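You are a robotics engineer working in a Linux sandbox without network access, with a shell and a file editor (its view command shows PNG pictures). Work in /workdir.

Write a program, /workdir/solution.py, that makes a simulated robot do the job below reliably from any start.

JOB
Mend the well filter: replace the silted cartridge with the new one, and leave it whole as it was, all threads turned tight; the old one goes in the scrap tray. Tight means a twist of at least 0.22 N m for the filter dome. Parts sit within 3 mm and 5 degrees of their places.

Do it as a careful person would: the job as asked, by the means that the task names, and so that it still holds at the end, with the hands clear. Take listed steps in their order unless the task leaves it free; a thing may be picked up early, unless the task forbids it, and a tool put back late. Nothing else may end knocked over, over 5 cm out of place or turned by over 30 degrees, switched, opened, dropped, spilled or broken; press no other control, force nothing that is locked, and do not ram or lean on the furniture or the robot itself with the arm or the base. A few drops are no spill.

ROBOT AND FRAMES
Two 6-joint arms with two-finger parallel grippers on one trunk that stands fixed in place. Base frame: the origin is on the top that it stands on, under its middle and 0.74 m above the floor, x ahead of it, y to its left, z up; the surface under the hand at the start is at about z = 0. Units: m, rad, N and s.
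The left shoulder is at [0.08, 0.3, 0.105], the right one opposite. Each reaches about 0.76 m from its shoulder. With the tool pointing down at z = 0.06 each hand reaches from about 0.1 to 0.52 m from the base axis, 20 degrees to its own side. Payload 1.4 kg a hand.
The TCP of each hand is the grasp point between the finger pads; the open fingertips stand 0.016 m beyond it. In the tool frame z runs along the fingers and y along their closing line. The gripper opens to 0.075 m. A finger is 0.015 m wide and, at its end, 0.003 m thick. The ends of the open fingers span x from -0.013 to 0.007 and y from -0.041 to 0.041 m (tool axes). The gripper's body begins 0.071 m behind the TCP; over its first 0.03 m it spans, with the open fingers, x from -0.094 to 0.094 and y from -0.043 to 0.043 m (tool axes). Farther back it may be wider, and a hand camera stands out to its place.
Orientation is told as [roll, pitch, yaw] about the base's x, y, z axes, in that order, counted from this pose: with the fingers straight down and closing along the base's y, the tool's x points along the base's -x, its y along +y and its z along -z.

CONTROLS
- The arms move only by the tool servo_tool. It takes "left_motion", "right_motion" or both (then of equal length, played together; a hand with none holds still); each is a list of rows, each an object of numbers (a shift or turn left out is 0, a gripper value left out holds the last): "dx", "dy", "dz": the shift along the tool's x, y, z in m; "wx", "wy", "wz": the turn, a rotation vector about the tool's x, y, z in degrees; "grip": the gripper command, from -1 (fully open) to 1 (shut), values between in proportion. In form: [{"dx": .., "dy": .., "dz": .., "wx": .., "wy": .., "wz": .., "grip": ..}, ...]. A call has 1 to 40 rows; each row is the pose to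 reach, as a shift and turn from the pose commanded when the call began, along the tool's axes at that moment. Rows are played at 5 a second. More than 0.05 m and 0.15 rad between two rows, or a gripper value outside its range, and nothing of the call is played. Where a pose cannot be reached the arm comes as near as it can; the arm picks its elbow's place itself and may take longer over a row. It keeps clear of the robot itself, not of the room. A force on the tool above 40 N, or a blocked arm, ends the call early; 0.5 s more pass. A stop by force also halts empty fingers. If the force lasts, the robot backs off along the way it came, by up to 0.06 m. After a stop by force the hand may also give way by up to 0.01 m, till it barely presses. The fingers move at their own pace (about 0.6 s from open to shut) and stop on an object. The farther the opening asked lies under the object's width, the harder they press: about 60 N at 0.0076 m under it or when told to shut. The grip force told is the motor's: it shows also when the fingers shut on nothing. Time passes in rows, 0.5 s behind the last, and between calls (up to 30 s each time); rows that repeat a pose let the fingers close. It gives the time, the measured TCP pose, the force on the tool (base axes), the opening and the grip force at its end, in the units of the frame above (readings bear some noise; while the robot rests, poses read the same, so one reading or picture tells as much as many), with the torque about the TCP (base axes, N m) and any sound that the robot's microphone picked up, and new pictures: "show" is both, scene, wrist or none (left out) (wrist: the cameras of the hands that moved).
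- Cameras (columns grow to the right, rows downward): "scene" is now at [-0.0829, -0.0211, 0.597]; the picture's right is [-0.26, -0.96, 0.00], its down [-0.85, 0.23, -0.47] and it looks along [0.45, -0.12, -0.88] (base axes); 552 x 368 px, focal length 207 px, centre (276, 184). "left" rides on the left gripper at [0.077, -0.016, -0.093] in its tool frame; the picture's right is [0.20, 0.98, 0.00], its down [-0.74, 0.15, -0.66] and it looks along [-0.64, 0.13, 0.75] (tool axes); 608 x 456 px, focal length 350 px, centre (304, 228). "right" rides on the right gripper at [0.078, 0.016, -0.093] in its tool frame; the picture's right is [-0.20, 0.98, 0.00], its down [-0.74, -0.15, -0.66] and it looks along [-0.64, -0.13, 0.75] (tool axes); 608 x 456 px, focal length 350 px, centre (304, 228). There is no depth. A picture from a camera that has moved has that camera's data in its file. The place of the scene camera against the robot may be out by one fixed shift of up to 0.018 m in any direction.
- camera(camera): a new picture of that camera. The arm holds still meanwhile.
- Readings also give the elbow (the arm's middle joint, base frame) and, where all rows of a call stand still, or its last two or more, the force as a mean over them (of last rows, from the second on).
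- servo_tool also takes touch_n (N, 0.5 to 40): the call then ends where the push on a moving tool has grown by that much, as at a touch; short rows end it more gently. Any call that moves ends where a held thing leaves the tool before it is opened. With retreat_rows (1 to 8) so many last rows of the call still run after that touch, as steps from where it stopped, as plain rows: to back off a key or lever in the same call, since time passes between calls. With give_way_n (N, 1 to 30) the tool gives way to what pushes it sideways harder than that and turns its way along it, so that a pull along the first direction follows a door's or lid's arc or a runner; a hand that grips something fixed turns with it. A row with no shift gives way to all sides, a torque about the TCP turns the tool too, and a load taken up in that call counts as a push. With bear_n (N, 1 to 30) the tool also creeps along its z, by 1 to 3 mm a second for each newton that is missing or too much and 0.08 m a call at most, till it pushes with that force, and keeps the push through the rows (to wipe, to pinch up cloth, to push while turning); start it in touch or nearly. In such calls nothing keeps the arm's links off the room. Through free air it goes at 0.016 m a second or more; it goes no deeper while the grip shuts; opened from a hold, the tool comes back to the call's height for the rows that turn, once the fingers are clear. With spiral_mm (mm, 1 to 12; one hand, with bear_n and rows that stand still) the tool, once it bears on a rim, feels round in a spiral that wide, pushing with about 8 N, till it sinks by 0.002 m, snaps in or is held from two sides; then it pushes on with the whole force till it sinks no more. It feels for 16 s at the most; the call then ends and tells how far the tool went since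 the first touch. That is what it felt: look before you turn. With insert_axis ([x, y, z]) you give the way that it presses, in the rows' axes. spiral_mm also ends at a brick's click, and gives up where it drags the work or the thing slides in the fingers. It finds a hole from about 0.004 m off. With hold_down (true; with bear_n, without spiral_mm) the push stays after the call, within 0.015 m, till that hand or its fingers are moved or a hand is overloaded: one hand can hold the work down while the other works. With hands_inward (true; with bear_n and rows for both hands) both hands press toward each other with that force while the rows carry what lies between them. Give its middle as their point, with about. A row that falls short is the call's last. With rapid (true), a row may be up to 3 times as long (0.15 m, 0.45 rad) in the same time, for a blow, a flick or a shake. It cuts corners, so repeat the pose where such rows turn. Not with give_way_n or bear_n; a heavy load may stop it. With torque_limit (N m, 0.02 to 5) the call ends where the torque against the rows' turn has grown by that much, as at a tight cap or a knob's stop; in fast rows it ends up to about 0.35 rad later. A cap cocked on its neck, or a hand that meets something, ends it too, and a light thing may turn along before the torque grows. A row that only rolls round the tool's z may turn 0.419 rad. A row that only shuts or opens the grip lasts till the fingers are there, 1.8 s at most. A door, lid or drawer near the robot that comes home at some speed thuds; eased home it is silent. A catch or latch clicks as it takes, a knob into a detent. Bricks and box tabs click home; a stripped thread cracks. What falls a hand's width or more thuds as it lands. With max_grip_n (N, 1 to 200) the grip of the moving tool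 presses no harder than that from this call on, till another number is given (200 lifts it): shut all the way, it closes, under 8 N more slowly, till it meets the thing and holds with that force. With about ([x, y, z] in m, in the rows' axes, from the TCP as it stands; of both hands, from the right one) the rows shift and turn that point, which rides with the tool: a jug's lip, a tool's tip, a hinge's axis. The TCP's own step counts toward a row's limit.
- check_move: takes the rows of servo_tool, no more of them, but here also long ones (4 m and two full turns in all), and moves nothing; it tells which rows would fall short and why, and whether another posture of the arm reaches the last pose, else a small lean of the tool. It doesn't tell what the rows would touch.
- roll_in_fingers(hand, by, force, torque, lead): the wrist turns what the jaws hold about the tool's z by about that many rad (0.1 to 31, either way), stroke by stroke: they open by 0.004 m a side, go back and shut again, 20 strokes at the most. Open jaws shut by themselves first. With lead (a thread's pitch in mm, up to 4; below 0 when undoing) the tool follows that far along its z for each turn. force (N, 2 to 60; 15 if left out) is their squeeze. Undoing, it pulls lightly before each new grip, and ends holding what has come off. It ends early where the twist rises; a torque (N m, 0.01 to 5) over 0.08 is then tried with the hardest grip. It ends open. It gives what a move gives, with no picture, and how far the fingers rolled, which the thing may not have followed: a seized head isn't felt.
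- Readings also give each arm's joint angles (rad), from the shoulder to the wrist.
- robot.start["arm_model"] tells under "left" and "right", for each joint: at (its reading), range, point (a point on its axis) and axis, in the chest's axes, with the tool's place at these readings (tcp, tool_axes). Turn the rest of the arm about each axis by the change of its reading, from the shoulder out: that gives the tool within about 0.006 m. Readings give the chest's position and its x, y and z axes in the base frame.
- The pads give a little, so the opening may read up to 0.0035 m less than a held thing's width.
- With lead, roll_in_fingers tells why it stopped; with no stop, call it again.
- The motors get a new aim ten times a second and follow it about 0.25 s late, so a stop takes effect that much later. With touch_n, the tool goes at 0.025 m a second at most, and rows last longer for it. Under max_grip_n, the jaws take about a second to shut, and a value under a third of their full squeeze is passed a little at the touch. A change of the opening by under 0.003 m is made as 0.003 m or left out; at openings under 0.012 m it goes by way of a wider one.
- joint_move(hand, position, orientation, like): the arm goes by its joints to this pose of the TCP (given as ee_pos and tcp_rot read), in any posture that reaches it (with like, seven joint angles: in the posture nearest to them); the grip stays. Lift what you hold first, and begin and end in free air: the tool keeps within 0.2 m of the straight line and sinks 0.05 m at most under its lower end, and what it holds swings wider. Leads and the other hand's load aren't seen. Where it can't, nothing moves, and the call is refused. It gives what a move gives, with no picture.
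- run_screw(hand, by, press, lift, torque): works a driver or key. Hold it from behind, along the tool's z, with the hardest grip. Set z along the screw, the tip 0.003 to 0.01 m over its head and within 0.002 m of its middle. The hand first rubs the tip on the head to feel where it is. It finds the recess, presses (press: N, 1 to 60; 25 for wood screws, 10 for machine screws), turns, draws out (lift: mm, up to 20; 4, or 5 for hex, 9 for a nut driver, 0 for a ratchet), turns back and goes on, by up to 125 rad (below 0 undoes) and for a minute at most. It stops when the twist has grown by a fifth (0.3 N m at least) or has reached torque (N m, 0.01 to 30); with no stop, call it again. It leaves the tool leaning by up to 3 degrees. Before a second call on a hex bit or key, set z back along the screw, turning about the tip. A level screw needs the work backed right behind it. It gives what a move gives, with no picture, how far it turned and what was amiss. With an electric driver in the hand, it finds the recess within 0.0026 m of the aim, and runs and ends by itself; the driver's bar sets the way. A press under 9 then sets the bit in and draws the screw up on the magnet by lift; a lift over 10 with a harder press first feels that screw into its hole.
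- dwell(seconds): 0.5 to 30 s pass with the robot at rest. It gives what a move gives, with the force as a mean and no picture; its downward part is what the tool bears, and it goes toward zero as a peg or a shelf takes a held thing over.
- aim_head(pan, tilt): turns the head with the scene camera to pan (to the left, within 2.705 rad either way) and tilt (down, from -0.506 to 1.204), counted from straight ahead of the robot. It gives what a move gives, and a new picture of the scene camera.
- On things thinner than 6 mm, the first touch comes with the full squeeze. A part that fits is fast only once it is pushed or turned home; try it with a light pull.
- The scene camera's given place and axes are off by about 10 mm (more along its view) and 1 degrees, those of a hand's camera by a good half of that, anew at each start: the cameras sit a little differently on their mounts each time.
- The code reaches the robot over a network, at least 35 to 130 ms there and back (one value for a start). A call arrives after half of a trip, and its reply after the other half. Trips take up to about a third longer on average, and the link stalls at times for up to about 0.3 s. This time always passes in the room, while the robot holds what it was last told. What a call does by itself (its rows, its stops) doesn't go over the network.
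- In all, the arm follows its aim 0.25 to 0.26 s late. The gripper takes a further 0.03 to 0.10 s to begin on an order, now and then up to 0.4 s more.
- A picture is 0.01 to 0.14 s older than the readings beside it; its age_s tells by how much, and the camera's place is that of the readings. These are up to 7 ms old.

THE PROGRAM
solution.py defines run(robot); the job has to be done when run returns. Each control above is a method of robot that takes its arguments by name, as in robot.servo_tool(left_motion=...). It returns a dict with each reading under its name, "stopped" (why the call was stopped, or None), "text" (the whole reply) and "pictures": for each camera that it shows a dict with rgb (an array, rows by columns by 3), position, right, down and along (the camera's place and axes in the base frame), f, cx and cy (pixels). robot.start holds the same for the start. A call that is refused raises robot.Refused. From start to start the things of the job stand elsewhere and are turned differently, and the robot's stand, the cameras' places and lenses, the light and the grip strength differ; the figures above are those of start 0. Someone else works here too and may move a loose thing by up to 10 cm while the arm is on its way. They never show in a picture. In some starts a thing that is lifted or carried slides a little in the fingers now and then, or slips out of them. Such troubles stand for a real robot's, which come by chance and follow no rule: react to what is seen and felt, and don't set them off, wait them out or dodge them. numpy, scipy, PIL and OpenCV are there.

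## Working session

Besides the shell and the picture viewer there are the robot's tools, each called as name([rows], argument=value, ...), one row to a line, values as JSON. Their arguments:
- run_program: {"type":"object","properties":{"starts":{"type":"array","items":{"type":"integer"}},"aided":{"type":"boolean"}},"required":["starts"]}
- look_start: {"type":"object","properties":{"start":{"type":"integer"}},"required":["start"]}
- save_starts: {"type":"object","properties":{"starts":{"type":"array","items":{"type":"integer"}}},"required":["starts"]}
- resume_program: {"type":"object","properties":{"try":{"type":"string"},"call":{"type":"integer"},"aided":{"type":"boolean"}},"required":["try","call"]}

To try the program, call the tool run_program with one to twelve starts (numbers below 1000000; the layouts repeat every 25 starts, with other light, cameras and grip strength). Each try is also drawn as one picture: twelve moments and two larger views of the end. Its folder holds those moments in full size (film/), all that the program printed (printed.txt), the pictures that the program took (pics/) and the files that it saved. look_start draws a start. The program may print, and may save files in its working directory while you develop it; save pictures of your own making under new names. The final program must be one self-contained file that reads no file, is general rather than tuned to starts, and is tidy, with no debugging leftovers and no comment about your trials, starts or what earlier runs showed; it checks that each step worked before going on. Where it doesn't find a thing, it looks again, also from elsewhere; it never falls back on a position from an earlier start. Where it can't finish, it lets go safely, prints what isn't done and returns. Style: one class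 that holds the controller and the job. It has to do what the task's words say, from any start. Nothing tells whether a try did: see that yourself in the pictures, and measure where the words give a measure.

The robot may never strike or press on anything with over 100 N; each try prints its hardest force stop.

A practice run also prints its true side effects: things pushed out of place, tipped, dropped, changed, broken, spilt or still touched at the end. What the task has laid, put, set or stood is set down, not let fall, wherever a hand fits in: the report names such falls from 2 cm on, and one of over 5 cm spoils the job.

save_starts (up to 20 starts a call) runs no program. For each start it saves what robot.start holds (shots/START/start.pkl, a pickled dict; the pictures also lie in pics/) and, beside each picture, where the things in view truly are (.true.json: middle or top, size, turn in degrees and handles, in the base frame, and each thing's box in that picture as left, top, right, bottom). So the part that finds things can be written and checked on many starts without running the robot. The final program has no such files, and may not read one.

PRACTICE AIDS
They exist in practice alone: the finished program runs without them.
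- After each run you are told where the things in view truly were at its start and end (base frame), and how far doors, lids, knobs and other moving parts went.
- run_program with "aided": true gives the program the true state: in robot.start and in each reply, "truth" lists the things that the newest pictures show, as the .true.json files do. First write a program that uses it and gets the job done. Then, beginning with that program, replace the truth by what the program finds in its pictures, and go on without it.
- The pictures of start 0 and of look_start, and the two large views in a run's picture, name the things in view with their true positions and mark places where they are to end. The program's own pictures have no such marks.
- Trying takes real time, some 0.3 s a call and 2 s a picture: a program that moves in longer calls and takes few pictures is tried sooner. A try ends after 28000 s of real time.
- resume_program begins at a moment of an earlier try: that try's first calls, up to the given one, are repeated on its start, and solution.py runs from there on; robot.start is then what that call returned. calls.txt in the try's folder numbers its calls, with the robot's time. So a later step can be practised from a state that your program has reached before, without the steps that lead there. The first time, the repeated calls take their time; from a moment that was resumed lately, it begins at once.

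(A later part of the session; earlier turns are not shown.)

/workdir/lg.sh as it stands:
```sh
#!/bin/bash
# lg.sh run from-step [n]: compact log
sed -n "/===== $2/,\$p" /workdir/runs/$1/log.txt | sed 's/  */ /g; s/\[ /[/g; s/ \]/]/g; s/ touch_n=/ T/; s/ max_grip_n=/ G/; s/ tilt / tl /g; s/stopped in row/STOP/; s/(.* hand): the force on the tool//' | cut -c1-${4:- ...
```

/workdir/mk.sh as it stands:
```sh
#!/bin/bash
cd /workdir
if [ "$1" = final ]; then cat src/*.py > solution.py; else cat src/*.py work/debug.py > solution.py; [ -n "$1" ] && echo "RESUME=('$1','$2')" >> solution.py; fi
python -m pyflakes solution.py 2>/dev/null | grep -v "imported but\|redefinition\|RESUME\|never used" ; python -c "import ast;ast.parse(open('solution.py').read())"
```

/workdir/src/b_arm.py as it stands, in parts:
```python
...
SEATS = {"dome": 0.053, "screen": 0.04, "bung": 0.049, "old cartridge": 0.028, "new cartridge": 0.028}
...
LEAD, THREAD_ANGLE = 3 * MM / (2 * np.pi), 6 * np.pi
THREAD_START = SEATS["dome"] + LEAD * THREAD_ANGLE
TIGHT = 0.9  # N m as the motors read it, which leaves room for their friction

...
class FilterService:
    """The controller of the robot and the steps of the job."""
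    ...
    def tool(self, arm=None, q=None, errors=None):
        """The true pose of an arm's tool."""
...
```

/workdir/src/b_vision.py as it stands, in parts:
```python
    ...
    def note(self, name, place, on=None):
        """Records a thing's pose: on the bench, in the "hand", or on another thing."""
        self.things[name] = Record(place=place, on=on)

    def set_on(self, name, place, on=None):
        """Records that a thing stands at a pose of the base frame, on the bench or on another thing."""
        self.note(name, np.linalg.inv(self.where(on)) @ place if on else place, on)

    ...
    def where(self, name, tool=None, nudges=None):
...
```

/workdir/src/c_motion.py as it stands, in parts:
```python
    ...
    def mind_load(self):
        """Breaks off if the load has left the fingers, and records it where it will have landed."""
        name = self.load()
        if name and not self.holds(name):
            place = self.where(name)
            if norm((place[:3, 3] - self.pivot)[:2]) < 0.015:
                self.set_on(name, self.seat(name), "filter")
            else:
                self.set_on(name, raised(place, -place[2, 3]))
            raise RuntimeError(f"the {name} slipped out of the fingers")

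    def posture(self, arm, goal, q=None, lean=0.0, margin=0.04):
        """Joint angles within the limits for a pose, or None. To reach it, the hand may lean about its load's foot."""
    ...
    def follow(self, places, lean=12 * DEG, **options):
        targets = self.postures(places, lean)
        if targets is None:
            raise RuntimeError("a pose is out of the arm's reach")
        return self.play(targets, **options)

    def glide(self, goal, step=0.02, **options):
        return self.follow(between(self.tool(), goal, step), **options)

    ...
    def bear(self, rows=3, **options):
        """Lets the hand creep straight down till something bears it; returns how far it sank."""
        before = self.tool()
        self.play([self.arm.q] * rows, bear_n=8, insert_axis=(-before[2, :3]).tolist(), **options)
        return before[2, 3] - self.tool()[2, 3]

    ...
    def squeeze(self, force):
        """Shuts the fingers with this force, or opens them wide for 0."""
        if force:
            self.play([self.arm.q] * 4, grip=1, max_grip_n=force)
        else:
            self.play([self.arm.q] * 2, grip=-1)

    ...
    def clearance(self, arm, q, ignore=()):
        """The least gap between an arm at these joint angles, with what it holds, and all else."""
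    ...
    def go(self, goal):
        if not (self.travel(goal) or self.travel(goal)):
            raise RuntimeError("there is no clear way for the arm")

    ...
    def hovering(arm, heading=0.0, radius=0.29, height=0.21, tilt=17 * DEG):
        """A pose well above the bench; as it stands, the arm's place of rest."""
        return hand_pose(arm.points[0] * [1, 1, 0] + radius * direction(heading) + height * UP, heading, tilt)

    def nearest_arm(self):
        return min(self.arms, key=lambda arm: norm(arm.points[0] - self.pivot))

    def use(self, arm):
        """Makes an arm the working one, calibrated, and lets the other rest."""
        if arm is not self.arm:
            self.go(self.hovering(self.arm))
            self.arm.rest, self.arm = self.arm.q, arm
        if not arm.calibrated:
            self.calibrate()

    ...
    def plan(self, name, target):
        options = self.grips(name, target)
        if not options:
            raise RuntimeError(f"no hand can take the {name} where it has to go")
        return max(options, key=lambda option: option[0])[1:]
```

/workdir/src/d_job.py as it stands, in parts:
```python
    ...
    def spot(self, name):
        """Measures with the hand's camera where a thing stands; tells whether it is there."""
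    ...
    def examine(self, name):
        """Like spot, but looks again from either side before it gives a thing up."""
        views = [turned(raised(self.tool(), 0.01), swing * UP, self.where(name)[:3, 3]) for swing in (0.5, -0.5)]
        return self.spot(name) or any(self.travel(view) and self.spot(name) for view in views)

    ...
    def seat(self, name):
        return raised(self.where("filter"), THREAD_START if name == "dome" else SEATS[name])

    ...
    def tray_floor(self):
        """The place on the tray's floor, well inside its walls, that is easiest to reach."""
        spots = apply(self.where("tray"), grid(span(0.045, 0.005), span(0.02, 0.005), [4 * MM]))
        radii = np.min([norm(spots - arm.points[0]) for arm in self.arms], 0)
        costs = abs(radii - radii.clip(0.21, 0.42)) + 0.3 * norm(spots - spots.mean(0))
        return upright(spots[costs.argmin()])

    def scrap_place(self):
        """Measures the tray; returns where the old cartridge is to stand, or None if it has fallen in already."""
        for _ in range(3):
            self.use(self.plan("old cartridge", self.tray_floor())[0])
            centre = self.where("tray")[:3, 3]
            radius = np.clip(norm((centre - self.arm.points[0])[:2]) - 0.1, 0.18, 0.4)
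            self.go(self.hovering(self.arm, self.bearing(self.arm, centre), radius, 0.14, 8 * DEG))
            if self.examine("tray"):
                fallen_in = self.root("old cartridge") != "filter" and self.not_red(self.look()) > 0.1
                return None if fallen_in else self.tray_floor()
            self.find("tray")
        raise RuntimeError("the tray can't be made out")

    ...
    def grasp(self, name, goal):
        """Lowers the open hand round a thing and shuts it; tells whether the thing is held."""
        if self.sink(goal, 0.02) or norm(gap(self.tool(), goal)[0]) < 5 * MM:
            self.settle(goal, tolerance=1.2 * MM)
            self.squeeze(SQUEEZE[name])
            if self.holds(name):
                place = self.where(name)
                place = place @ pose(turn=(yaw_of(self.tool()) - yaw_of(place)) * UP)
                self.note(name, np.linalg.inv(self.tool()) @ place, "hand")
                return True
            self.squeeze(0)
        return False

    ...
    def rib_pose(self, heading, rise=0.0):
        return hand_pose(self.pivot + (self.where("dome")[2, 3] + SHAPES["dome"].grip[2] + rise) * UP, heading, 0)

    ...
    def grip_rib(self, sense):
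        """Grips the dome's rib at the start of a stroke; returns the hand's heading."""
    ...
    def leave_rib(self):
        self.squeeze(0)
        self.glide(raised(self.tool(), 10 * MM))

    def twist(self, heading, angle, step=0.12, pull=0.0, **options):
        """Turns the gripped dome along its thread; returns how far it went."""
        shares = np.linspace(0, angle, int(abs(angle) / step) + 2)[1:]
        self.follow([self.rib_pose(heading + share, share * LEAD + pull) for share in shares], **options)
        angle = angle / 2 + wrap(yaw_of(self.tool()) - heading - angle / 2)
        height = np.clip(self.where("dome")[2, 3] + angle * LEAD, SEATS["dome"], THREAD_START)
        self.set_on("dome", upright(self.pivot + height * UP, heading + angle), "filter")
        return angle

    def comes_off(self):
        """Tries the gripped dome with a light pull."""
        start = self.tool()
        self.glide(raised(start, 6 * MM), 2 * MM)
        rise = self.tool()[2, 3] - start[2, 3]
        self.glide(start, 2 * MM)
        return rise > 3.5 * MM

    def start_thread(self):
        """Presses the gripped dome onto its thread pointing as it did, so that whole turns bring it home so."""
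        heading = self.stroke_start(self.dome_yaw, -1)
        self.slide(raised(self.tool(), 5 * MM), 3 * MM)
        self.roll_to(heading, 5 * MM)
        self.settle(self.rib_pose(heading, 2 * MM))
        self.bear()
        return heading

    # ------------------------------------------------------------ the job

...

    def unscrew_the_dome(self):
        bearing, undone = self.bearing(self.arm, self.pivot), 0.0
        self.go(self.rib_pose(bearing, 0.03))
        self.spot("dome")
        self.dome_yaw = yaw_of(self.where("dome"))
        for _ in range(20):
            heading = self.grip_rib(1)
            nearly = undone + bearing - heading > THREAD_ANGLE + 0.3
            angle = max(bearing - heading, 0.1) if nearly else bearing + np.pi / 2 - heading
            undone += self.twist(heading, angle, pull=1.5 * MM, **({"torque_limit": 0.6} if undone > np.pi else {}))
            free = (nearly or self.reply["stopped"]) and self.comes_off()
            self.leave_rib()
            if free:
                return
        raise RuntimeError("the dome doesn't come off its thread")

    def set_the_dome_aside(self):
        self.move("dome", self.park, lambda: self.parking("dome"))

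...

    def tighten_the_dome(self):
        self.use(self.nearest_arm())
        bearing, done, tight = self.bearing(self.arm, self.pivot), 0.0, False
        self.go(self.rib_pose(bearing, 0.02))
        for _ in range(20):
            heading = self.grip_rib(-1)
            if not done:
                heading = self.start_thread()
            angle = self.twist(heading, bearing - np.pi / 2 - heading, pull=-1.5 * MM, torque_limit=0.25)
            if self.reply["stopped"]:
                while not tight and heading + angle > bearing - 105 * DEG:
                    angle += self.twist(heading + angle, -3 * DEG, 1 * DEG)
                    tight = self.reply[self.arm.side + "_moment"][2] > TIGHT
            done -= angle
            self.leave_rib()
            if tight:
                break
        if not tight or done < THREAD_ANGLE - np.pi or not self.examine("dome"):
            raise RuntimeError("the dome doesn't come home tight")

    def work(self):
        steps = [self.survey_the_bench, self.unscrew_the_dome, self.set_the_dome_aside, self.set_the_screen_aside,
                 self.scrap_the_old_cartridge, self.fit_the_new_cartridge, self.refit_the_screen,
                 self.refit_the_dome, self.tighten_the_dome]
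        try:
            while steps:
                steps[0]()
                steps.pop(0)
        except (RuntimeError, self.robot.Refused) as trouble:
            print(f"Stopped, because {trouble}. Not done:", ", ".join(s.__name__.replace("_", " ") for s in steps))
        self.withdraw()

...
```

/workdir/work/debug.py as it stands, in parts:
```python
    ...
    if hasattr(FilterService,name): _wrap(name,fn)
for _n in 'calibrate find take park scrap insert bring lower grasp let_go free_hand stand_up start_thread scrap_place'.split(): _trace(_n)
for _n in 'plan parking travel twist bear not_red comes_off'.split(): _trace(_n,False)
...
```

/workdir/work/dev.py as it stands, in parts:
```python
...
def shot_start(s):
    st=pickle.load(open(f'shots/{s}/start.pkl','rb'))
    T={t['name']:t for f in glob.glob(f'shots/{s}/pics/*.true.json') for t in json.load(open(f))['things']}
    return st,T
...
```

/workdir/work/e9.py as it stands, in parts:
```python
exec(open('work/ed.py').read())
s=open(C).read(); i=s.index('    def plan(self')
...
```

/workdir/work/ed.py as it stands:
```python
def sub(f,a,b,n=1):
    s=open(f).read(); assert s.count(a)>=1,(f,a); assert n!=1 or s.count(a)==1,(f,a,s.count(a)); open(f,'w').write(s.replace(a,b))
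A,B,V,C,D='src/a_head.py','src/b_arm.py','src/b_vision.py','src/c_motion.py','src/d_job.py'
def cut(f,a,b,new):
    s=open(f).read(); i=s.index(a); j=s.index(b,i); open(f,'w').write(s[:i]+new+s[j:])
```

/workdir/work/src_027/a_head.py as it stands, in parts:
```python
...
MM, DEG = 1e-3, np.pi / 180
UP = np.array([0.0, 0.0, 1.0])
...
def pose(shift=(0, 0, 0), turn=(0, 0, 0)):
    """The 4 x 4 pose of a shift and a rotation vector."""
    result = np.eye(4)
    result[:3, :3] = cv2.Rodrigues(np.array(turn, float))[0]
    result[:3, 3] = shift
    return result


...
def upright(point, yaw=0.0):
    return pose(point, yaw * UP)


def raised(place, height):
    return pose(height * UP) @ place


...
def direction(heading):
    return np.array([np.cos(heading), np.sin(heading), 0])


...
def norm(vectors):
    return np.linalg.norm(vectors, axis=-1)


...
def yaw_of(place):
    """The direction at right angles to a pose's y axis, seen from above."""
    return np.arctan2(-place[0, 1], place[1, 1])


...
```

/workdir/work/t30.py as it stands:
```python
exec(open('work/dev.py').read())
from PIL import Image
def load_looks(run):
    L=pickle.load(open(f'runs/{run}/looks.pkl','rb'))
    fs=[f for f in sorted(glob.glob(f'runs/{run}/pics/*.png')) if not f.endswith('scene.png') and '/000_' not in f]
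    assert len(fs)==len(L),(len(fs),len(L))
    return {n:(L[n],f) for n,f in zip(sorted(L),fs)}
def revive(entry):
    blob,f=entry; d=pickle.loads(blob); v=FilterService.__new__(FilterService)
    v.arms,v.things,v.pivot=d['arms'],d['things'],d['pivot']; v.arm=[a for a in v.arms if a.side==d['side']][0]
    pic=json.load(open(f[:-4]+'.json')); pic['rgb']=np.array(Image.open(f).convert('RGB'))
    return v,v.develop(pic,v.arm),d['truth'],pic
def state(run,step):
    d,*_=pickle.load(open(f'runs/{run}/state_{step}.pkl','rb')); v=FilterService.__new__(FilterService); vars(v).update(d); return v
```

```bash
cd /workdir && ./lg.sh 031_start102 tighten_the_dome 200 150 | cut -c1-150 | grep -v "fit True" | head -120
```

```text
268 ===== tighten_the_dome
269 t=498 r n=10 [-3. -0.5 181.5] yaw 31 tl 5.4 F [0 0 2] Mz 0.03 w 0.0748 
270 t=499 r n=2 [0.4 1.1 169.3] yaw 32 tl 2.9 F [1 -1 1] Mz -0.04 w 0.0748 
272 t=501 r n=3 [0.9 0.3 158.9] yaw 31 tl 0.3 F [0 0 3] Mz 0.03 w 0.0748 
273 t=502 r n=4 G200 [0.7 -0.1 158.4] yaw 31 tl 0.3 F [4 2 5] Mz 0.03 w 0.0126 
273 START_THREAD [763s]
274 t=503 r n=1 [0.3 -0.6 159.2] yaw 31 tl 0.1 F [-6 -3 -12] Mz 0.03 w 0.0126 
275 t=504 r n=2 [1. 0.5 164.2] yaw 31 tl 0.5 F [1 0 -4] Mz 0.04 w 0.0126 
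276 t=508 r n=17 [-4.8 -3.6 162.8] yaw 133 tl 4.8 F [1 0 2] Mz -0.04 w 0.0126 
277 t=510 r n=2 [-2.8 -2. 160.6] yaw 135 tl 3.5 F [-3 -2 -3] Mz -0.08 w 0.0126 
278 t=511 r n=2 [-1.5 -1.2 161.1] yaw 135 tl 2.6 F [-4 -1 -6] Mz -0.1 w 0.0126 
279 t=512 r n=2 [-1.3 -1. 160.6] yaw 135 tl 2.4 F [-4 -2 -4] Mz -0.04 w 0.0126 
280 t=513 r n=2 [-0.9 0.5 160.3] yaw 136 tl 1.9 F [-3 -4 -6] Mz 0.02 w 0.0126 
281 t=514 r n=2 [-0.4 -0.4 160.4] yaw 135 tl 1.9 F [-4 -2 -5] Mz -0.03 w 0.0126 
282 t=515 r n=3 bear_n=8 [-0.6 -0.2 158.5] yaw 136 tl 2.2 F [-1 4 20] Mz -0.06 w 0.0126 
282 bear -> 0.002
282 start_thread -> 2.342
283 t=522 r n=30 torque_limit=0.25 [0.2 0.4 156.] yaw -58 tl 1.7 F [2 0 17] Mz 0.08 w 0.0126 
283 twist -> -3.353
284 t=524 r n=2 [11.2 4.3 154.1] yaw -59 tl 4.0 F [4 1 6] Mz 0.07 w 0.075 
285 t=525 r n=1 [15.1 5.7 163.6] yaw -59 tl 4.9 F [-3 -1 -3] Mz 0.05 w 0.075 
286 t=531 r n=28 [6.3 -1.7 166.2] yaw 122 tl 6.4 F [3 1 2] Mz -0.04 w 0.075 
288 t=533 r n=3 [5.5 3.6 158.] yaw 123 tl 3.6 F [1 0 3] Mz 0.04 w 0.075 
289 t=534 r n=2 [1. 1.4 157.5] yaw 123 tl 4.0 F [4 1 2] Mz 0.05 w 0.075 
290 t=535 r n=2 [-1.2 0.5 156.9] yaw 123 tl 4.3 F [4 1 3] Mz 0.04 w 0.075 
291 t=536 r n=2 [-0.2 -0.5 157.2] yaw 122 tl 4.3 F [-2 0 -3] Mz 0.03 w 0.075 
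292 t=538 r n=4 G200 [-0.5 -0.7 157.5] yaw 122 tl 4.3 F [0 2 0] Mz -0.06 w 0.0129 
293 t=540 r n=27 torque_limit=0.25 [-0.7 0. 157.5] yaw 92 tl 0.6 F [1 2 2] Mz -0.1 w 0.0123 STOP 6 (right hand): the torque grew by the amount asked; 
293 twist -> -0.516
294 t=542 r n=4 [-0.2 -0.4 157.3] yaw 92 tl 0.2 F [-3 -4 2] Mz 0.1 w 0.0123 
294 twist -> -0.010
295 t=543 r n=4 [0.1 -0.7 157.3] yaw 89 tl 0.2 F [-3 0 3] Mz 0.06 w 0.0123 
295 twist -> -0.054
296 t=544 r n=4 [-0.5 0.2 157.1] yaw 86 tl 0.3 F [-1 -6 2] Mz 0.09 w 0.0123 
296 twist -> -0.049
297 t=546 r n=4 [-0.5 -0.1 157.1] yaw 82 tl 0.1 F [-4 -3 0] Mz 0.06 w 0.0123 
297 twist -> -0.058
298 t=547 r n=4 [-0.3 -0.1 157.1] yaw 79 tl 0.3 F [-5 -4 -1] Mz 0.11 w 0.0123 
298 twist -> -0.061
299 t=549 r n=4 [-0.1 -0.6 157.1] yaw 77 tl 0.2 F [2 6 10] Mz 0.13 w 0.0123 
299 twist -> -0.038
300 t=550 r n=4 [-0.4 -0. 157.1] yaw 73 tl 0.2 F [-4 0 4] Mz 0.15 w 0.0123 
300 twist -> -0.060
301 t=552 r n=4 [-0.1 -0.2 157.1] yaw 70 tl 0.1 F [-5 -3 4] Mz 0.14 w 0.0123 
301 twist -> -0.058
302 t=553 r n=4 [-0. -0.1 157.3] yaw 67 tl 0.1 F [-6 -4 1] Mz 0.12 w 0.0123 
302 twist -> -0.050
303 t=554 r n=4 [-0.1 -0.1 157.] yaw 64 tl 0.2 F [-5 -4 2] Mz 0.11 w 0.0123 
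303 twist -> -0.049
304 t=556 r n=4 [-0.4 0. 156.9] yaw 61 tl 0.3 F [-5 1 2] Mz 0.1 w 0.0123 
304 twist -> -0.059
305 t=557 r n=4 [-0.1 -0.4 157.] yaw 58 tl 0.1 F [-2 3 6] Mz 0.1 w 0.0123 
305 twist -> -0.047
306 t=559 r n=4 [-0.2 -0.1 157.] yaw 55 tl 0.1 F [-1 -1 4] Mz 0.13 w 0.0123 
306 twist -> -0.051
307 t=560 r n=4 [0. -0.1 156.9] yaw 52 tl 0.0 F [-6 -3 1] Mz 0.11 w 0.0123 
307 twist -> -0.052
308 t=562 r n=4 [-0.1 -0.2 156.9] yaw 49 tl 0.1 F [-3 1 2] Mz 0.09 w 0.0123 
308 twist -> -0.051
309 t=563 r n=4 [-0.2 -0.1 156.7] yaw 46 tl 0.1 F [-3 -2 7] Mz 0.11 w 0.0123 
309 twist -> -0.052
310 t=565 r n=4 [-0.4 0.3 156.9] yaw 43 tl 0.1 F [0 1 8] Mz 0.1 w 0.0123 
310 twist -> -0.052
311 t=566 r n=4 [-0.3 0.4 157.] yaw 41 tl 0.3 F [-5 -3 0] Mz 0.1 w 0.0123 
311 twist -> -0.048
312 t=567 r n=4 [-0.4 0.1 156.8] yaw 37 tl 0.1 F [-1 0 7] Mz 0.13 w 0.0123 
312 twist -> -0.057
313 t=569 r n=4 [-0.4 0.2 156.9] yaw 35 tl 0.1 F [4 2 12] Mz 0.09 w 0.0123 
313 twist -> -0.048
314 t=570 r n=4 [-0.2 0. 156.8] yaw 31 tl 0.2 F [0 1 7] Mz 0.14 w 0.0123 
314 twist -> -0.059
315 t=572 r n=4 [-0.2 -0.2 156.6] yaw 29 tl 0.3 F [4 2 14] Mz 0.09 w 0.0123 
315 twist -> -0.047
316 t=573 r n=4 [-0.4 0.2 156.7] yaw 26 tl 0.1 F [0 -1 10] Mz 0.11 w 0.0123 
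316 twist -> -0.049
317 t=574 r n=4 [0.1 -0.3 156.7] yaw 22 tl 0.3 F [-7 -2 2] Mz 0.11 w 0.0123 
317 twist -> -0.059
318 t=576 r n=4 [-0.4 0.1 156.5] yaw 19 tl 0.3 F [4 2 15] Mz 0.1 w 0.0123 
318 twist -> -0.056
319 t=577 r n=4 [-0.2 -0. 156.5] yaw 17 tl 0.3 F [3 1 14] Mz 0.08 w 0.0123 
319 twist -> -0.040
320 t=579 r n=4 [-0.1 0. 156.6] yaw 13 tl 0.3 F [-5 0 7] Mz 0.09 w 0.0123 
320 twist -> -0.065
321 t=580 r n=4 [-0. -0.2 156.] yaw 11 tl 0.1 F [2 0 13] Mz 0.1 w 0.0123 
321 twist -> -0.039
322 t=582 r n=4 [0.1 -0.3 156.2] yaw 8 tl 0.4 F [-2 -2 6] Mz 0.05 w 0.0123 
322 twist -> -0.048
323 t=583 r n=4 [-0.3 0.6 156.2] yaw 5 tl 0.1 F [4 1 11] Mz 0.11 w 0.0123 
323 twist -> -0.059
324 t=584 r n=4 [0.2 -0.2 156.3] yaw 2 tl 0.1 F [1 1 8] Mz 0.09 w 0.0123 
324 twist -> -0.056
325 t=586 r n=4 [0.3 -0.2 156.3] yaw -1 tl 0.0 F [-4 3 6] Mz 0.08 w 0.0123 
325 twist -> -0.052
326 t=587 r n=4 [0.3 -0.2 156.3] yaw -4 tl 0.0 F [-1 2 7] Mz 0.09 w 0.0123 
326 twist -> -0.051
327 t=589 r n=4 [0.2 0.1 156.1] yaw -7 tl 0.1 F [-3 -1 7] Mz 0.1 w 0.0123 
327 twist -> -0.047
328 t=590 r n=4 [0.2 -0.1 156.2] yaw -10 tl 0.1 F [2 1 8] Mz 0.09 w 0.0123 
328 twist -> -0.054
329 t=592 r n=4 [-0. -0.3 156.1] yaw -13 tl 0.1 F [2 2 11] Mz 0.09 w 0.0123 
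329 twist -> -0.052
330 t=593 r n=4 [-0.2 0.1 156.1] yaw -16 tl 0.1 F [5 0 10] Mz 0.11 w 0.0123 
330 twist -> -0.058
331 t=594 r n=4 [0.2 -0.3 156.2] yaw -19 tl 0.1 F [-5 3 2] Mz 0.12 w 0.0123 
331 twist -> -0.053
332 t=596 r n=4 [-0.2 0.2 156.2] yaw -22 tl 0.1 F [2 0 6] Mz 0.09 w 0.0123 
332 twist -> -0.045
333 t=598 r n=4 [-0.4 0.5 156.] yaw -25 tl 0.1 F [3 0 7] Mz 0.06 w 0.0123 
333 twist -> -0.051
334 t=599 r n=4 [-0.1 -0. 155.8] yaw -28 tl 0.1 F [1 0 10] Mz 0.1 w 0.0123 
334 twist -> -0.050
335 t=600 r n=4 [0.2 -0.5 156.2] yaw -31 tl 0.1 F [-2 3 4] Mz 0.13 w 0.0123 
335 twist -> -0.054
336 t=602 r n=4 [0.1 -0.4 156.2] yaw -34 tl 0.1 F [1 3 6] Mz 0.12 w 0.0123 
336 twist -> -0.056
337 t=603 r n=4 [0.1 -0.2 156.1] yaw -37 tl 0.0 F [-1 -1 4] Mz 0.09 w 0.0123 
337 twist -> -0.047
338 t=605 r n=4 [0.2 -0.2 156.1] yaw -40 tl 0.3 F [1 -1 8] Mz 0.06 w 0.0123 
338 twist -> -0.054
339 t=606 r n=4 [0. 0.3 156.] yaw -43 tl 0.4 F [1 0 8] Mz 0.1 w 0.0123 
```

```bash
cd /workdir && for s in 115 121 114; do echo "### $s"; ./lg.sh 031_start$s unscrew 12 170 | grep "fit True" | head -2; ./lg.sh 031_start$s tighten_the_dome 400 150 | cut -c1-150 | grep -v "fit True" | head -16;  ./lg.sh 031_start$s tighten_the_dome 400 170 | grep "twist\|fit True" | sed 's/.*twist ->/T/; s/.*dyaw/ dy/' | tr '\n' ' '; echo; done
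```

```text
### 115
23 fit True {'filter': 0.9, 'dome': 0.79} tool [-0. -0.6 -0.1] moved [0.1 0. -0.1] err[-0. 0. -0.8] tl 0.3/0 dyaw -0 true 0
23 fit True {'filter': 0.9, 'dome': 0.79} tool [-0. -0.1 0.] moved [-0. -0.1 0.] err[-0. -0. -0.8] tl 0.3/0 dyaw 0 true 0
281 ===== tighten_the_dome
282 t=488 l n=9 [-0.2 -1.1 180.6] yaw 3 tl 10.1 F [0 0 2] Mz 0.01 w 0.0749 
283 t=489 l n=2 [-0.6 0.5 168.1] yaw 3 tl 7.7 F [-5 0 -3] Mz 0.06 w 0.0749 
285 t=490 l n=3 [0.3 0.3 161.2] yaw 3 tl 6.5 F [-3 0 0] Mz 0.01 w 0.0749 
286 t=491 l n=2 [0.4 -0. 159.1] yaw 3 tl 6.1 F [0 0 3] Mz 0.05 w 0.0749 
287 t=493 l n=4 G200 [2.1 0.4 158.3] yaw 3 tl 6.0 F [-3 0 1] Mz 0.05 w 0.0125 
287 START_THREAD [735s]
288 t=494 l n=1 [2.2 0.5 158.9] yaw 3 tl 6.3 F [1 0 -2] Mz 0.0 w 0.0125 
289 t=495 l n=2 [2.8 0.2 161.7] yaw 3 tl 7.0 F [1 0 -3] Mz 0.03 w 0.0125 
290 t=497 l n=8 [0.5 0.9 166.] yaw 44 tl 6.6 F [8 1 3] Mz -0.05 w 0.0125 
291 t=498 l n=2 [0.2 1.2 164.5] yaw 46 tl 6.1 F [5 1 12] Mz -0.12 w 0.0125 
292 t=500 l n=2 [0.6 0.1 164.] yaw 46 tl 6.1 F [3 0 14] Mz -0.07 w 0.0125 
293 t=501 l n=2 [1. -0.9 163.1] yaw 46 tl 5.9 F [4 0 20] Mz -0.11 w 0.0125 
294 t=502 l n=2 [1.2 0.1 162.8] yaw 46 tl 5.8 F [0 0 20] Mz -0.06 w 0.0125 
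295 t=503 l n=2 [1.3 -0.8 162.7] yaw 46 tl 5.8 F [-1 0 21] Mz -0.11 w 0.0125 
296 t=504 l n=3 bear_n=8 [2. -0.8 163.6] yaw 46 tl 5.2 F [-4 0 7] Mz -0.08 w 0.0125 
 dy -0 true 138  dy 0 true 138 T -2.281  dy 2 true 48  dy -1 true 48 T -3.105  dy 2 true -132  dy 1 true -132 T -3.169  dy 1 true 47  dy 1 true 47 T -3.123  dy 1 true -132  dy 0 true -132 T -3.137  dy 0 true 48  dy 0 true 48 T -3.134  dy 1 true -132  dy -0 true -132 T -1.404 T -0.006 T -0.018 T -0.043 T -0.014 T -0.016  dy -2 true 144  dy -1 true 144 
### 121
23 fit True {'filter': 0.92, 'dome': 0.82} tool [-0.4 -0.3 0.2] moved [0. -0.2 -0.1] err[-0.2 0. -0.4] tl 0.2/0 dyaw -0 true 0
23 fit True {'filter': 0.92, 'dome': 0.82} tool [-0. -0.1 0.] moved [0. -0.1 0.] err[-0.2 -0. -0.4] tl 0.2/0 dyaw -0 true 0
276 ===== tighten_the_dome
277 t=492 l n=8 [-2. 0.3 179.7] yaw -46 tl 2.4 F [0 1 2] Mz -0.08 w 0.0749 
278 t=492 l n=2 [0.2 -0. 167.9] yaw -47 tl 0.7 F [2 -3 2] Mz 0.06 w 0.0749 
280 t=494 l n=3 [1.6 -0.1 161.1] yaw -47 tl 0.2 F [-1 1 2] Mz -0.01 w 0.0749 
281 t=495 l n=2 [1. 0.2 158.] yaw -47 tl 0.3 F [-4 6 -4] Mz -0.1 w 0.0749 
282 t=496 l n=2 [0.2 -0.2 158.7] yaw -47 tl 0.3 F [1 -1 -2] Mz -0.06 w 0.0749 
283 t=498 l n=4 G200 [-0.2 -0.2 159.7] yaw -47 tl 0.1 F [-2 3 0] Mz 0.04 w 0.0125 
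283 START_THREAD [721s]
284 t=499 l n=1 [-1.4 -0.1 162.1] yaw -47 tl 0.3 F [-2 3 -4] Mz -0.03 w 0.0125 
285 t=500 l n=1 [0.7 -1. 164.8] yaw -47 tl 0.3 F [-4 4 -5] Mz 0.08 w 0.0122 
286 t=502 l n=8 [-0.9 1.2 163.] yaw -90 tl 0.3 F [5 -6 2] Mz 0.07 w 0.0122 
287 t=503 l n=1 [0.2 0.2 160.] yaw -91 tl 0.2 F [2 -5 -3] Mz 0.09 w 0.0125 
288 t=504 l n=2 [0.7 0.2 161.] yaw -92 tl 0.3 F [-1 1 -4] Mz 0.08 w 0.0122 
289 t=505 l n=3 bear_n=8 [-0.1 1.2 158.9] yaw -92 tl 0.3 F [3 -5 13] Mz 0.07 w 0.0122 
289 bear -> 0.002
289 start_thread -> -1.580
 dy -1 true 44  dy -1 true 44 T -0.791  dy 1 true -47  dy -1 true -47 T -3.086  dy 1 true 135  dy -1 true 135 T -3.116  dy 1 true -45  dy -0 true -45 T -3.127  dy 1 true 135  dy -0 true 135 T -3.143  dy 0 true -46  dy -1 true -46 T -3.114  dy 0 true 135  dy -1 true 135 T -2.430 T -0.008 T -0.013 T -0.045 T -0.047 T -0.058 T -0.033 T -0.012  dy -1 true -16  dy 1 true -16 
### 114
26 fit True {'filter': 0.92, 'dome': 0.81} tool [-0.3 0.2 -0.1] moved [-0.3 -0.5 -0.] err[-0. -0.5 -0.2] tl 0.2/0 dyaw 0 true 0
26 fit True {'filter': 0.95, 'dome': 0.81} tool [-0.1 0. -0.] moved [-0. 0. -0.1] err[-0.1 -0.5 -0.3] tl 0.2/0 dyaw 0 true 0
271 ===== tighten_the_dome
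272 t=456 r n=9 [-5.4 -1.3 180.2] yaw 36 tl 5.7 F [-1 -1 2] Mz 0.05 w 0.075 
273 t=457 r n=2 [2.1 0.8 168.6] yaw 37 tl 3.9 F [-1 0 1] Mz -0.06 w 0.075 
275 t=458 r n=3 [0.7 -0.6 159.2] yaw 37 tl 1.4 F [0 -2 2] Mz 0.07 w 0.075 
276 t=460 r n=4 G200 [0.5 -0.5 158.9] yaw 37 tl 1.3 F [-1 -1 2] Mz 0.05 w 0.0126 
276 START_THREAD [672s]
277 t=461 r n=1 [-0.3 -0.3 160.3] yaw 37 tl 1.4 F [0 0 -5] Mz 0.05 w 0.0126 
278 t=462 r n=2 [1. -0.8 164.3] yaw 37 tl 2.1 F [0 1 -4] Mz -0.06 w 0.0126 
279 t=466 r n=16 [-0.2 2.1 165.4] yaw 133 tl 3.5 F [3 3 4] Mz -0.12 w 0.0126 
280 t=467 r n=2 [0.2 1.8 164.7] yaw 136 tl 3.2 F [1 3 16] Mz -0.26 w 0.0126 
281 t=468 r n=2 [1.4 1.8 163.8] yaw 136 tl 3.0 F [-2 4 18] Mz -0.16 w 0.0126 
282 t=469 r n=2 [1.6 0.4 161.9] yaw 136 tl 2.9 F [-2 6 21] Mz -0.18 w 0.0126 
283 t=470 r n=2 [0.9 -0.2 161.5] yaw 136 tl 3.0 F [-1 5 22] Mz -0.18 w 0.0126 
284 t=471 r n=2 [0.6 0.1 161.4] yaw 136 tl 2.9 F [0 4 22] Mz -0.16 w 0.0126 
285 t=472 r n=3 bear_n=8 [2. 1. 163.6] yaw 136 tl 2.7 F [-3 1 4] Mz -0.13 w 0.0126 
285 bear -> -0.002
 dy 1 true 82  dy 0 true 82 T -3.255  dy 1 true -7  dy -0 true -7 T -3.145  dy 1 true 172  dy 1 true 172 T -3.140  dy -0 true -7  dy 0 true -7 T -3.146  dy 0 true 173  dy 1 true 173 T -3.160  dy 1 true -8  dy 1 true -8 T -2.974 T -0.008 T -0.030 T -0.053 T -0.045 T -0.044 T -0.036 T -0.016  dy -3 true 172  dy -0 true 172 
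```

```bash
cd /workdir && for r in runs/031* runs/028*; do r=${r#runs/}; echo -n "$r: "; ./lg.sh $r tighten_the_dome 400 190 | grep -B2 "bear ->" | head -2 | sed 's/.*\(\[[^]]*\] yaw.*\) Mz.*/\1/' | tr '\n' ' ';  ./lg.sh $r tighten_the_dome 400 190 | grep "fit True" | tail -1 | sed 's/.*dyaw/ dy/' | tr '\n' ' '; echo; done
```

```text
031_start100: [0.2 0.2 160.9] yaw -91 tl 0.4 F [-3 3 -4] [0.3 -0.1 157.7] yaw -91 tl 0.8 F [4 -7 16]  dy -1 true -1 
031_start101: 
031_start102: [-0.4 -0.4 160.4] yaw 135 tl 1.9 F [-4 -2 -5] [-0.6 -0.2 158.5] yaw 136 tl 2.2 F [-1 4 20]  dy -0 true -179 
031_start103: [-0.4 -0.4 160.8] yaw 134 tl 2.0 F [-3 -2 -6] [0. -0.3 157.6] yaw 134 tl 2.4 F [-1 2 16]  dy 1 true 179 
031_start104: [0.6 -0.4 161.] yaw 42 tl 0.5 F [2 -2 3] [-0.4 0. 157.8] yaw 42 tl 0.8 F [3 0 18]  dy -0 true -179 
031_start110: [-0.7 0.3 161.6] yaw -43 tl 0.5 F [5 1 2] [-0.3 0.4 158.2] yaw -43 tl 1.3 F [6 0 16]  dy -0 true 2 
031_start113: [0.3 -0.3 161.1] yaw -39 tl 0.4 F [4 0 0] [-0.3 0.2 158.1] yaw -39 tl 0.9 F [7 1 19]  dy 0 true 6 
031_start114: [0.6 0.1 161.4] yaw 136 tl 2.9 F [0 4 22] [2. 1. 163.6] yaw 136 tl 2.7 F [-3 1 4]  dy -0 true 172 
031_start115: [1.3 -0.8 162.7] yaw 46 tl 5.8 F [-1 0 21] [2. -0.8 163.6] yaw 46 tl 5.2 F [-4 0 7]  dy -1 true 144 
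031_start116: [-0.3 -0.2 160.2] yaw -92 tl 0.8 F [2 -1 1] [-0.1 -0.4 158.1] yaw -92 tl 1.2 F [5 -6 16]  dy 1 true -2 
031_start121: [0.7 0.2 161.] yaw -92 tl 0.3 F [-1 1 -4] [-0.1 1.2 158.9] yaw -92 tl 0.3 F [3 -5 13]  dy 1 true -16 
031_start122: [-0.3 0.4 161.1] yaw -92 tl 0.5 F [-2 4 -6] [-0. 0.3 158.1] yaw -92 tl 0.5 F [3 -4 14]  dy -1 true 0 
028_start77: [-0.9 0.2 158.5] yaw 33 tl 0.4 F [2 1 0] [-0.8 0.1 157.9] yaw 33 tl 0.2 F [5 4 18]  dy 0 true 78 
028_start78: 
028_start79: [0.5 -0.1 158.6] yaw -29 tl 0.3 F [-4 2 0] [0.4 -0.1 157.7] yaw -29 tl 0.2 F [3 -2 17]  dy -1 true 93 
028_start82: [-0.5 -0.3 158.9] yaw 137 tl 0.2 F [3 0 0] [-0.6 0. 158.] yaw 137 tl 0.3 F [3 2 17]  dy 0 true -1 
028_start85: [1.1 -0.9 158.7] yaw -47 tl 0.4 F [3 0 2] [0.5 -0.3 157.8] yaw -47 tl 0.9 F [6 0 18]  dy -0 true 1 
028_start88: 
028_start89: [0.4 -0.2 158.1] yaw 135 tl 1.3 F [0 -3 1] [0.5 -0.9 157.2] yaw 135 tl 1.8 F [2 3 20]  dy -0 true -3 
028_start90: [-0.3 0.2 159.6] yaw 46 tl 5.1 F [-6 -1 -1] [-0.4 0.3 158.3] yaw 46 tl 5.5 F [8 2 18]  dy -0 true -180 
028_start91: [-0.3 1.3 158.5] yaw -90 tl 0.3 F [1 -1 1] [0.2 1.7 157.4] yaw -90 tl 0.4 F [4 -6 18]  dy -1 true -1 
028_start96: [0.6 -1. 157.1] yaw -90 tl 0.1 F [2 -4 4] [0.6 -0.9 156.3] yaw -91 tl 0.5 F [3 -5 16]  dy 0 true 0 
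028_start97: [-0.2 -0.3 158.9] yaw -93 tl 0.2 F [2 -1 2] [-0.1 0.1 158.4] yaw -93 tl 0.7 F [2 -4 17]  dy -1 true -1 
028_start99: [0.4 -0.4 158.1] yaw -91 tl 0.3 F [-1 1 0] [0. -0.2 157.2] yaw -91 tl 0.8 F [4 -6 17]  dy -1 true 0 
```

```bash
cd /workdir && cp -r src work/src_031 && cat > work/e61.py <<'E'
exec(open('work/ed.py').read())
sub(C,'''self.set_on(name, self.seat(name), "filter")
            else:''','''self.set_on(name, upright(self.seat(name)[:3, 3], yaw_of(place)), "filter")
            else:''')
sub(D,'''            self.squeeze(0)
            self.glide(raised(self.tool(), 0.03), lean=25 * DEG)''','''            self.squeeze(0)
            self.glide(raised(self.tool(), np.clip(0.2 - self.tool()[2, 3], 0, 0.03)), lean=25 * DEG)''')
sub(D,'''            centre = self.where("tray")[:3, 3]
            radius = np.clip(norm((centre - self.arm.points[0])[:2]) - 0.1, 0.18, 0.4)
            self.go(self.hovering(self.arm, self.bearing(self.arm, centre), radius, 0.14, 8 * DEG))
''','''            self.go(self.viewpoint(self.where("tray")[:3, 3]))
''')
sub(D,'''    def scrap_place(self):''','''    def viewpoint(self, point):
        """A pose of the hand from which its camera has the bench round a point in view."""
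        away = norm((point - self.arm.points[0])[:2])
        radius = np.clip(away - 0.1, 0.18, 0.4)
        tilt = np.arctan2(away - radius, 0.14) - 27 * DEG
        return self.hovering(self.arm, self.bearing(self.arm, point), radius, 0.14, tilt)

    def scrap_place(self):''')
cut(D,'    def twist(','        angle = angle / 2 +','''    def twist(self, heading, angle, step=0.12, pull=0.0, **options):
        """Turns the gripped dome along its thread; returns how far it went."""
        start, shares = self.where("dome")[2, 3], np.linspace(0, angle, int(abs(angle) / step) + 2)[1:]
        rises = np.clip(start + shares * LEAD, SEATS["dome"], THREAD_START) - start + pull
        self.follow([self.rib_pose(heading + share, rise) for share, rise in zip(shares, rises)], **options)
''')
sub(D,'''np.clip(self.where("dome")[2, 3] + angle * LEAD''','''np.clip(start + angle * LEAD''')
cut(D,'    def start_thread(','    # ------------------------------------------------------------ the job','''    def screw_off(self, engaged):
        """Undoes the dome, which is on its thread by this angle, till it comes off."""
        bearing = self.bearing(self.arm, self.pivot)
        for stroke in range(20):
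            heading = self.grip_rib(1)
            nearly = bearing - heading > engaged + 0.3
            angle = max(bearing - heading, 0.1) if nearly else bearing + np.pi / 2 - heading
            engaged -= self.twist(heading, angle, pull=1.5 * MM, **({"torque_limit": 0.6} if stroke > 1 else {}))
            free = (nearly or self.reply["stopped"]) and self.comes_off()
            self.leave_rib()
            if free:
                return
        raise RuntimeError("the dome doesn't come off its thread")

    def start_thread(self):
        """Turns the dome backward on its neck till it points as it did, so that whole turns bring it home so."""
        for _ in range(2):
            heading = self.grip_rib(1)
            missing = (self.dome_yaw - heading + 3 * DEG) % np.pi - 3 * DEG
            room = self.bearing(self.arm, self.pivot) + 100 * DEG - heading
            self.twist(heading, np.clip(missing, 0, room), pull=-1 * MM)
            self.leave_rib()
            if missing < room:
                return

    def screw_on(self):
        """Turns the dome down its thread till it is tight, or binds too soon; returns how far it went."""
        bearing, done = self.bearing(self.arm, self.pivot), 0.0
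        for _ in range(20):
            heading, tight = self.grip_rib(-1), False
            if not done:
                self.bear()
            angle = self.twist(heading, bearing - np.pi / 2 - heading, pull=-1.5 * MM, torque_limit=0.25)
            if self.reply["stopped"]:
                while not tight and heading + angle > bearing - 105 * DEG:
                    angle += self.twist(heading + angle, -3 * DEG, 1 * DEG)
                    tight = self.reply[self.arm.side + "_moment"][2] > (TIGHT if done - angle > HOME else TIGHT / 2)
            done -= angle
            self.leave_rib()
            if tight:
                return done
        raise RuntimeError("the dome doesn't take its thread")

''')
cut(D,'    def unscrew_the_dome(','    def set_the_dome_aside','''    def unscrew_the_dome(self):
        self.go(self.rib_pose(self.bearing(self.arm, self.pivot), 0.03))
        self.spot("dome")
        self.dome_yaw = yaw_of(self.where("dome"))
        self.screw_off(THREAD_ANGLE)

''')
cut(D,'    def tighten_the_dome(','    def work(','''    def tighten_the_dome(self):
        self.use(self.nearest_arm())
        self.go(self.rib_pose(self.bearing(self.arm, self.pivot), 0.02))
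        for _ in range(3):
            self.start_thread()
            done = self.screw_on()
            if done > HOME and self.examine("dome"):
                return
            self.screw_off(done)
        raise RuntimeError("the dome doesn't come home tight")

''')
sub(B,'''TIGHT = 0.9 ''','''HOME = THREAD_ANGLE - np.pi  # a dome that binds sooner sits cocked
TIGHT = 0.9 ''')
E
python work/e61.py && sed -i 's/stand_up start_thread scrap_place/start_thread screw_on screw_off scrap_place/' work/debug.py && cat > work/t61.py <<'E'
exec(open('work/t30.py').read())
for s in range(25):
    st,T=shot_start(s); v=FilterService(Record(start=st))
    for a in v.arms: a.q=a.rest=v.posture(a,v.hovering(a),lean=25*DEG)
    P=lambda n:upright([*T[n]['centre'][:2],0],T[n]['yaw']*DEG)
    v.note('filter',P('filter dome')); v.pivot=v.where('filter')[:3,3]
    for n,t in ('tray','scrap tray'),('leaflet','leaflet'),('new cartridge','new cartridge'):
        if t in T: v.note(n,P(t))
    if 'tray' not in v.things: print(s,'missing'); continue
    v.arm=v.nearest_arm(); v.note('old cartridge',pose(SEATS['old cartridge']*UP),'filter')
    try: v.arm=v.plan('old cartridge',v.tray_floor())[0]
    except RuntimeError: print(s,'noplan'); continue
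    c=v.where('tray')[:3,3]; g=v.viewpoint(c); q=v.posture(v.arm,g,lean=25*DEG); tl=lambda g:np.degrees(np.arcsin(g[:3,2]@direction(v.bearing(v.arm,c))))
    loc=np.linalg.inv(v.where('tray'))@v.tray_floor()
    print(s,v.arm.side,f"r {norm((c-v.arm.points[0])[:2]):.2f} tilt {tl(g):.0f}",None if q is None else (round(tl(v.tool(v.arm,q))),np.degrees(q).round(),round(v.clearance(v.arm,q)*1e3)),loc[:2,3]*1e3)
E
python work/t61.py
```

```text
0 right r 0.21 tilt -15 (-9, array([  3.,  -2., 106.,  86.,  90.,   0.]), 58) [0. 0.]
1 right r 0.50 tilt 9 (9, array([-16.,  32.,  60.,  80.,  90.,   0.]), 83) [-45. -20.]
2 right r 0.48 tilt 9 (9, array([-21.,  26.,  69.,  77.,  90.,  -0.]), 60) [-45. -20.]
3 right r 0.47 tilt 9 (9, array([-22.,  26.,  69.,  77.,  90.,   0.]), 71) [-45. -20.]
4 left r 0.46 tilt 9 (9, array([-26.,  22.,  74.,  75.,  90.,  -0.]), 75) [-45.  10.]
5 right r 0.50 tilt 9 (9, array([-16.,  32.,  60.,  80.,  90.,  -0.]), 61) [-45. -20.]
6 right r 0.50 tilt 9 (9, array([-16.,  32.,  60.,  80.,  90.,  -0.]), 67) [-45. -20.]
7 right r 0.50 tilt 9 (9, array([-16.,  32.,  60.,  80.,  90.,   0.]), 78) [-45. -20.]
8 right r 0.50 tilt 9 (9, array([-16.,  32.,  60.,  80.,  90.,  -0.]), 58) [-45. -20.]
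9 right r 0.50 tilt 9 (9, array([-16.,  32.,  60.,  80.,  90.,  -0.]), 81) [-45. -20.]
10 right r 0.39 tilt 9 (9, array([-20.,   6.,  94.,  71.,  90.,  -0.]), 76) [0. 0.]
11 right r 0.50 tilt 9 (9, array([-16.,  32.,  60.,  80.,  90.,  -0.]), 78) [-45. -20.]
12 right r 0.50 tilt 9 (9, array([-16.,  32.,  60.,  80.,  90.,   0.]), 54) [-45. -20.]
13 right r 0.54 tilt 18 (18, array([-19.,  21.,  75.,  65.,  90.,   0.]), 55) [-45. -20.]
14 right r 0.50 tilt 9 (9, array([-16.,  32.,  60.,  80.,  90.,  -0.]), 69) [-45. -20.]
15 left r 0.25 tilt 0 (0, array([ 52., -11., 111.,  80.,  90.,  -0.]), 43) [-0.  0.]
16 right r 0.21 tilt -15 (-9, array([  3.,  -3., 106.,  86.,  90.,  -0.]), 58) [0. 0.]
17 right r 0.47 tilt 9 (9, array([-21.,  26.,  69.,  77.,  90.,   0.]), 54) [-45. -20.]
18 right r 0.50 tilt 9 (9, array([-16.,  31.,  60.,  80.,  90.,   0.]), 83) [-45. -20.]
19 right r 0.50 tilt 9 (9, array([-16.,  31.,  60.,  80.,  90.,   0.]), 78) [-45. -20.]
20 right r 0.50 tilt 9 (9, array([-16.,  31.,  60.,  80.,  90.,   0.]), 83) [-45. -20.]
21 right r 0.21 tilt -15 (-9, array([  3.,  -3., 106.,  86.,  90.,   0.]), 58) [0. 0.]
22 right r 0.17 tilt -31 (-9, array([ 21.,  -2., 106.,  86.,  90.,   0.]), 58) [-30.  20.]
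23 right r 0.21 tilt -15 (-9, array([  3.,  -2., 106.,  86.,  90.,   0.]), 58) [0. 0.]
24 right r 0.21 tilt -15 (-9, array([  3.,  -3., 106.,  86.,  90.,   0.]), 58) [0. 0.]
```

```bash
cd /workdir && sed -i 's/np.clip(away - 0.1, 0.18, 0.4)/np.clip(away - 0.1, 0.12, 0.4)/' src/d_job.py && python work/t61.py | grep "^0 \|^15\|^22\|^21" && ./mk.sh
```

```text
0 right r 0.21 tilt 6 (6, array([  3., -29., 122.,  81.,  90.,   0.]), 10) [0. 0.]
15 left r 0.25 tilt 9 (9, array([ 52., -24., 119.,  77.,  90.,  -0.]), 16) [-0.  0.]
21 right r 0.21 tilt 6 (6, array([  3., -29., 122.,  81.,  90.,  -0.]), 10) [0. 0.]
22 right r 0.17 tilt -7 (-4, array([ 21., -20., 118.,  86.,  90.,  -0.]), 24) [-30.  20.]
```

```bash
cd /workdir && sed -i 's/np.clip(away - 0.1, 0.12, 0.4)/np.clip(away - 0.1, 0.14, 0.4)/' src/d_job.py && python work/t61.py | grep "^0 \|^15\|^22\|^21" && ./mk.sh
```

```text
0 right r 0.21 tilt -0 (0, array([  3., -19., 117.,  82.,  90.,   0.]), 25) [0. 0.]
15 left r 0.25 tilt 9 (9, array([ 52., -24., 119.,  77.,  90.,  -0.]), 16) [-0.  0.]
21 right r 0.21 tilt -0 (0, array([  3., -19., 117.,  82.,  90.,   0.]), 25) [0. 0.]
22 right r 0.17 tilt -15 (-7, array([ 21., -13., 114.,  86.,  90.,  -0.]), 35) [-30.  20.]
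```

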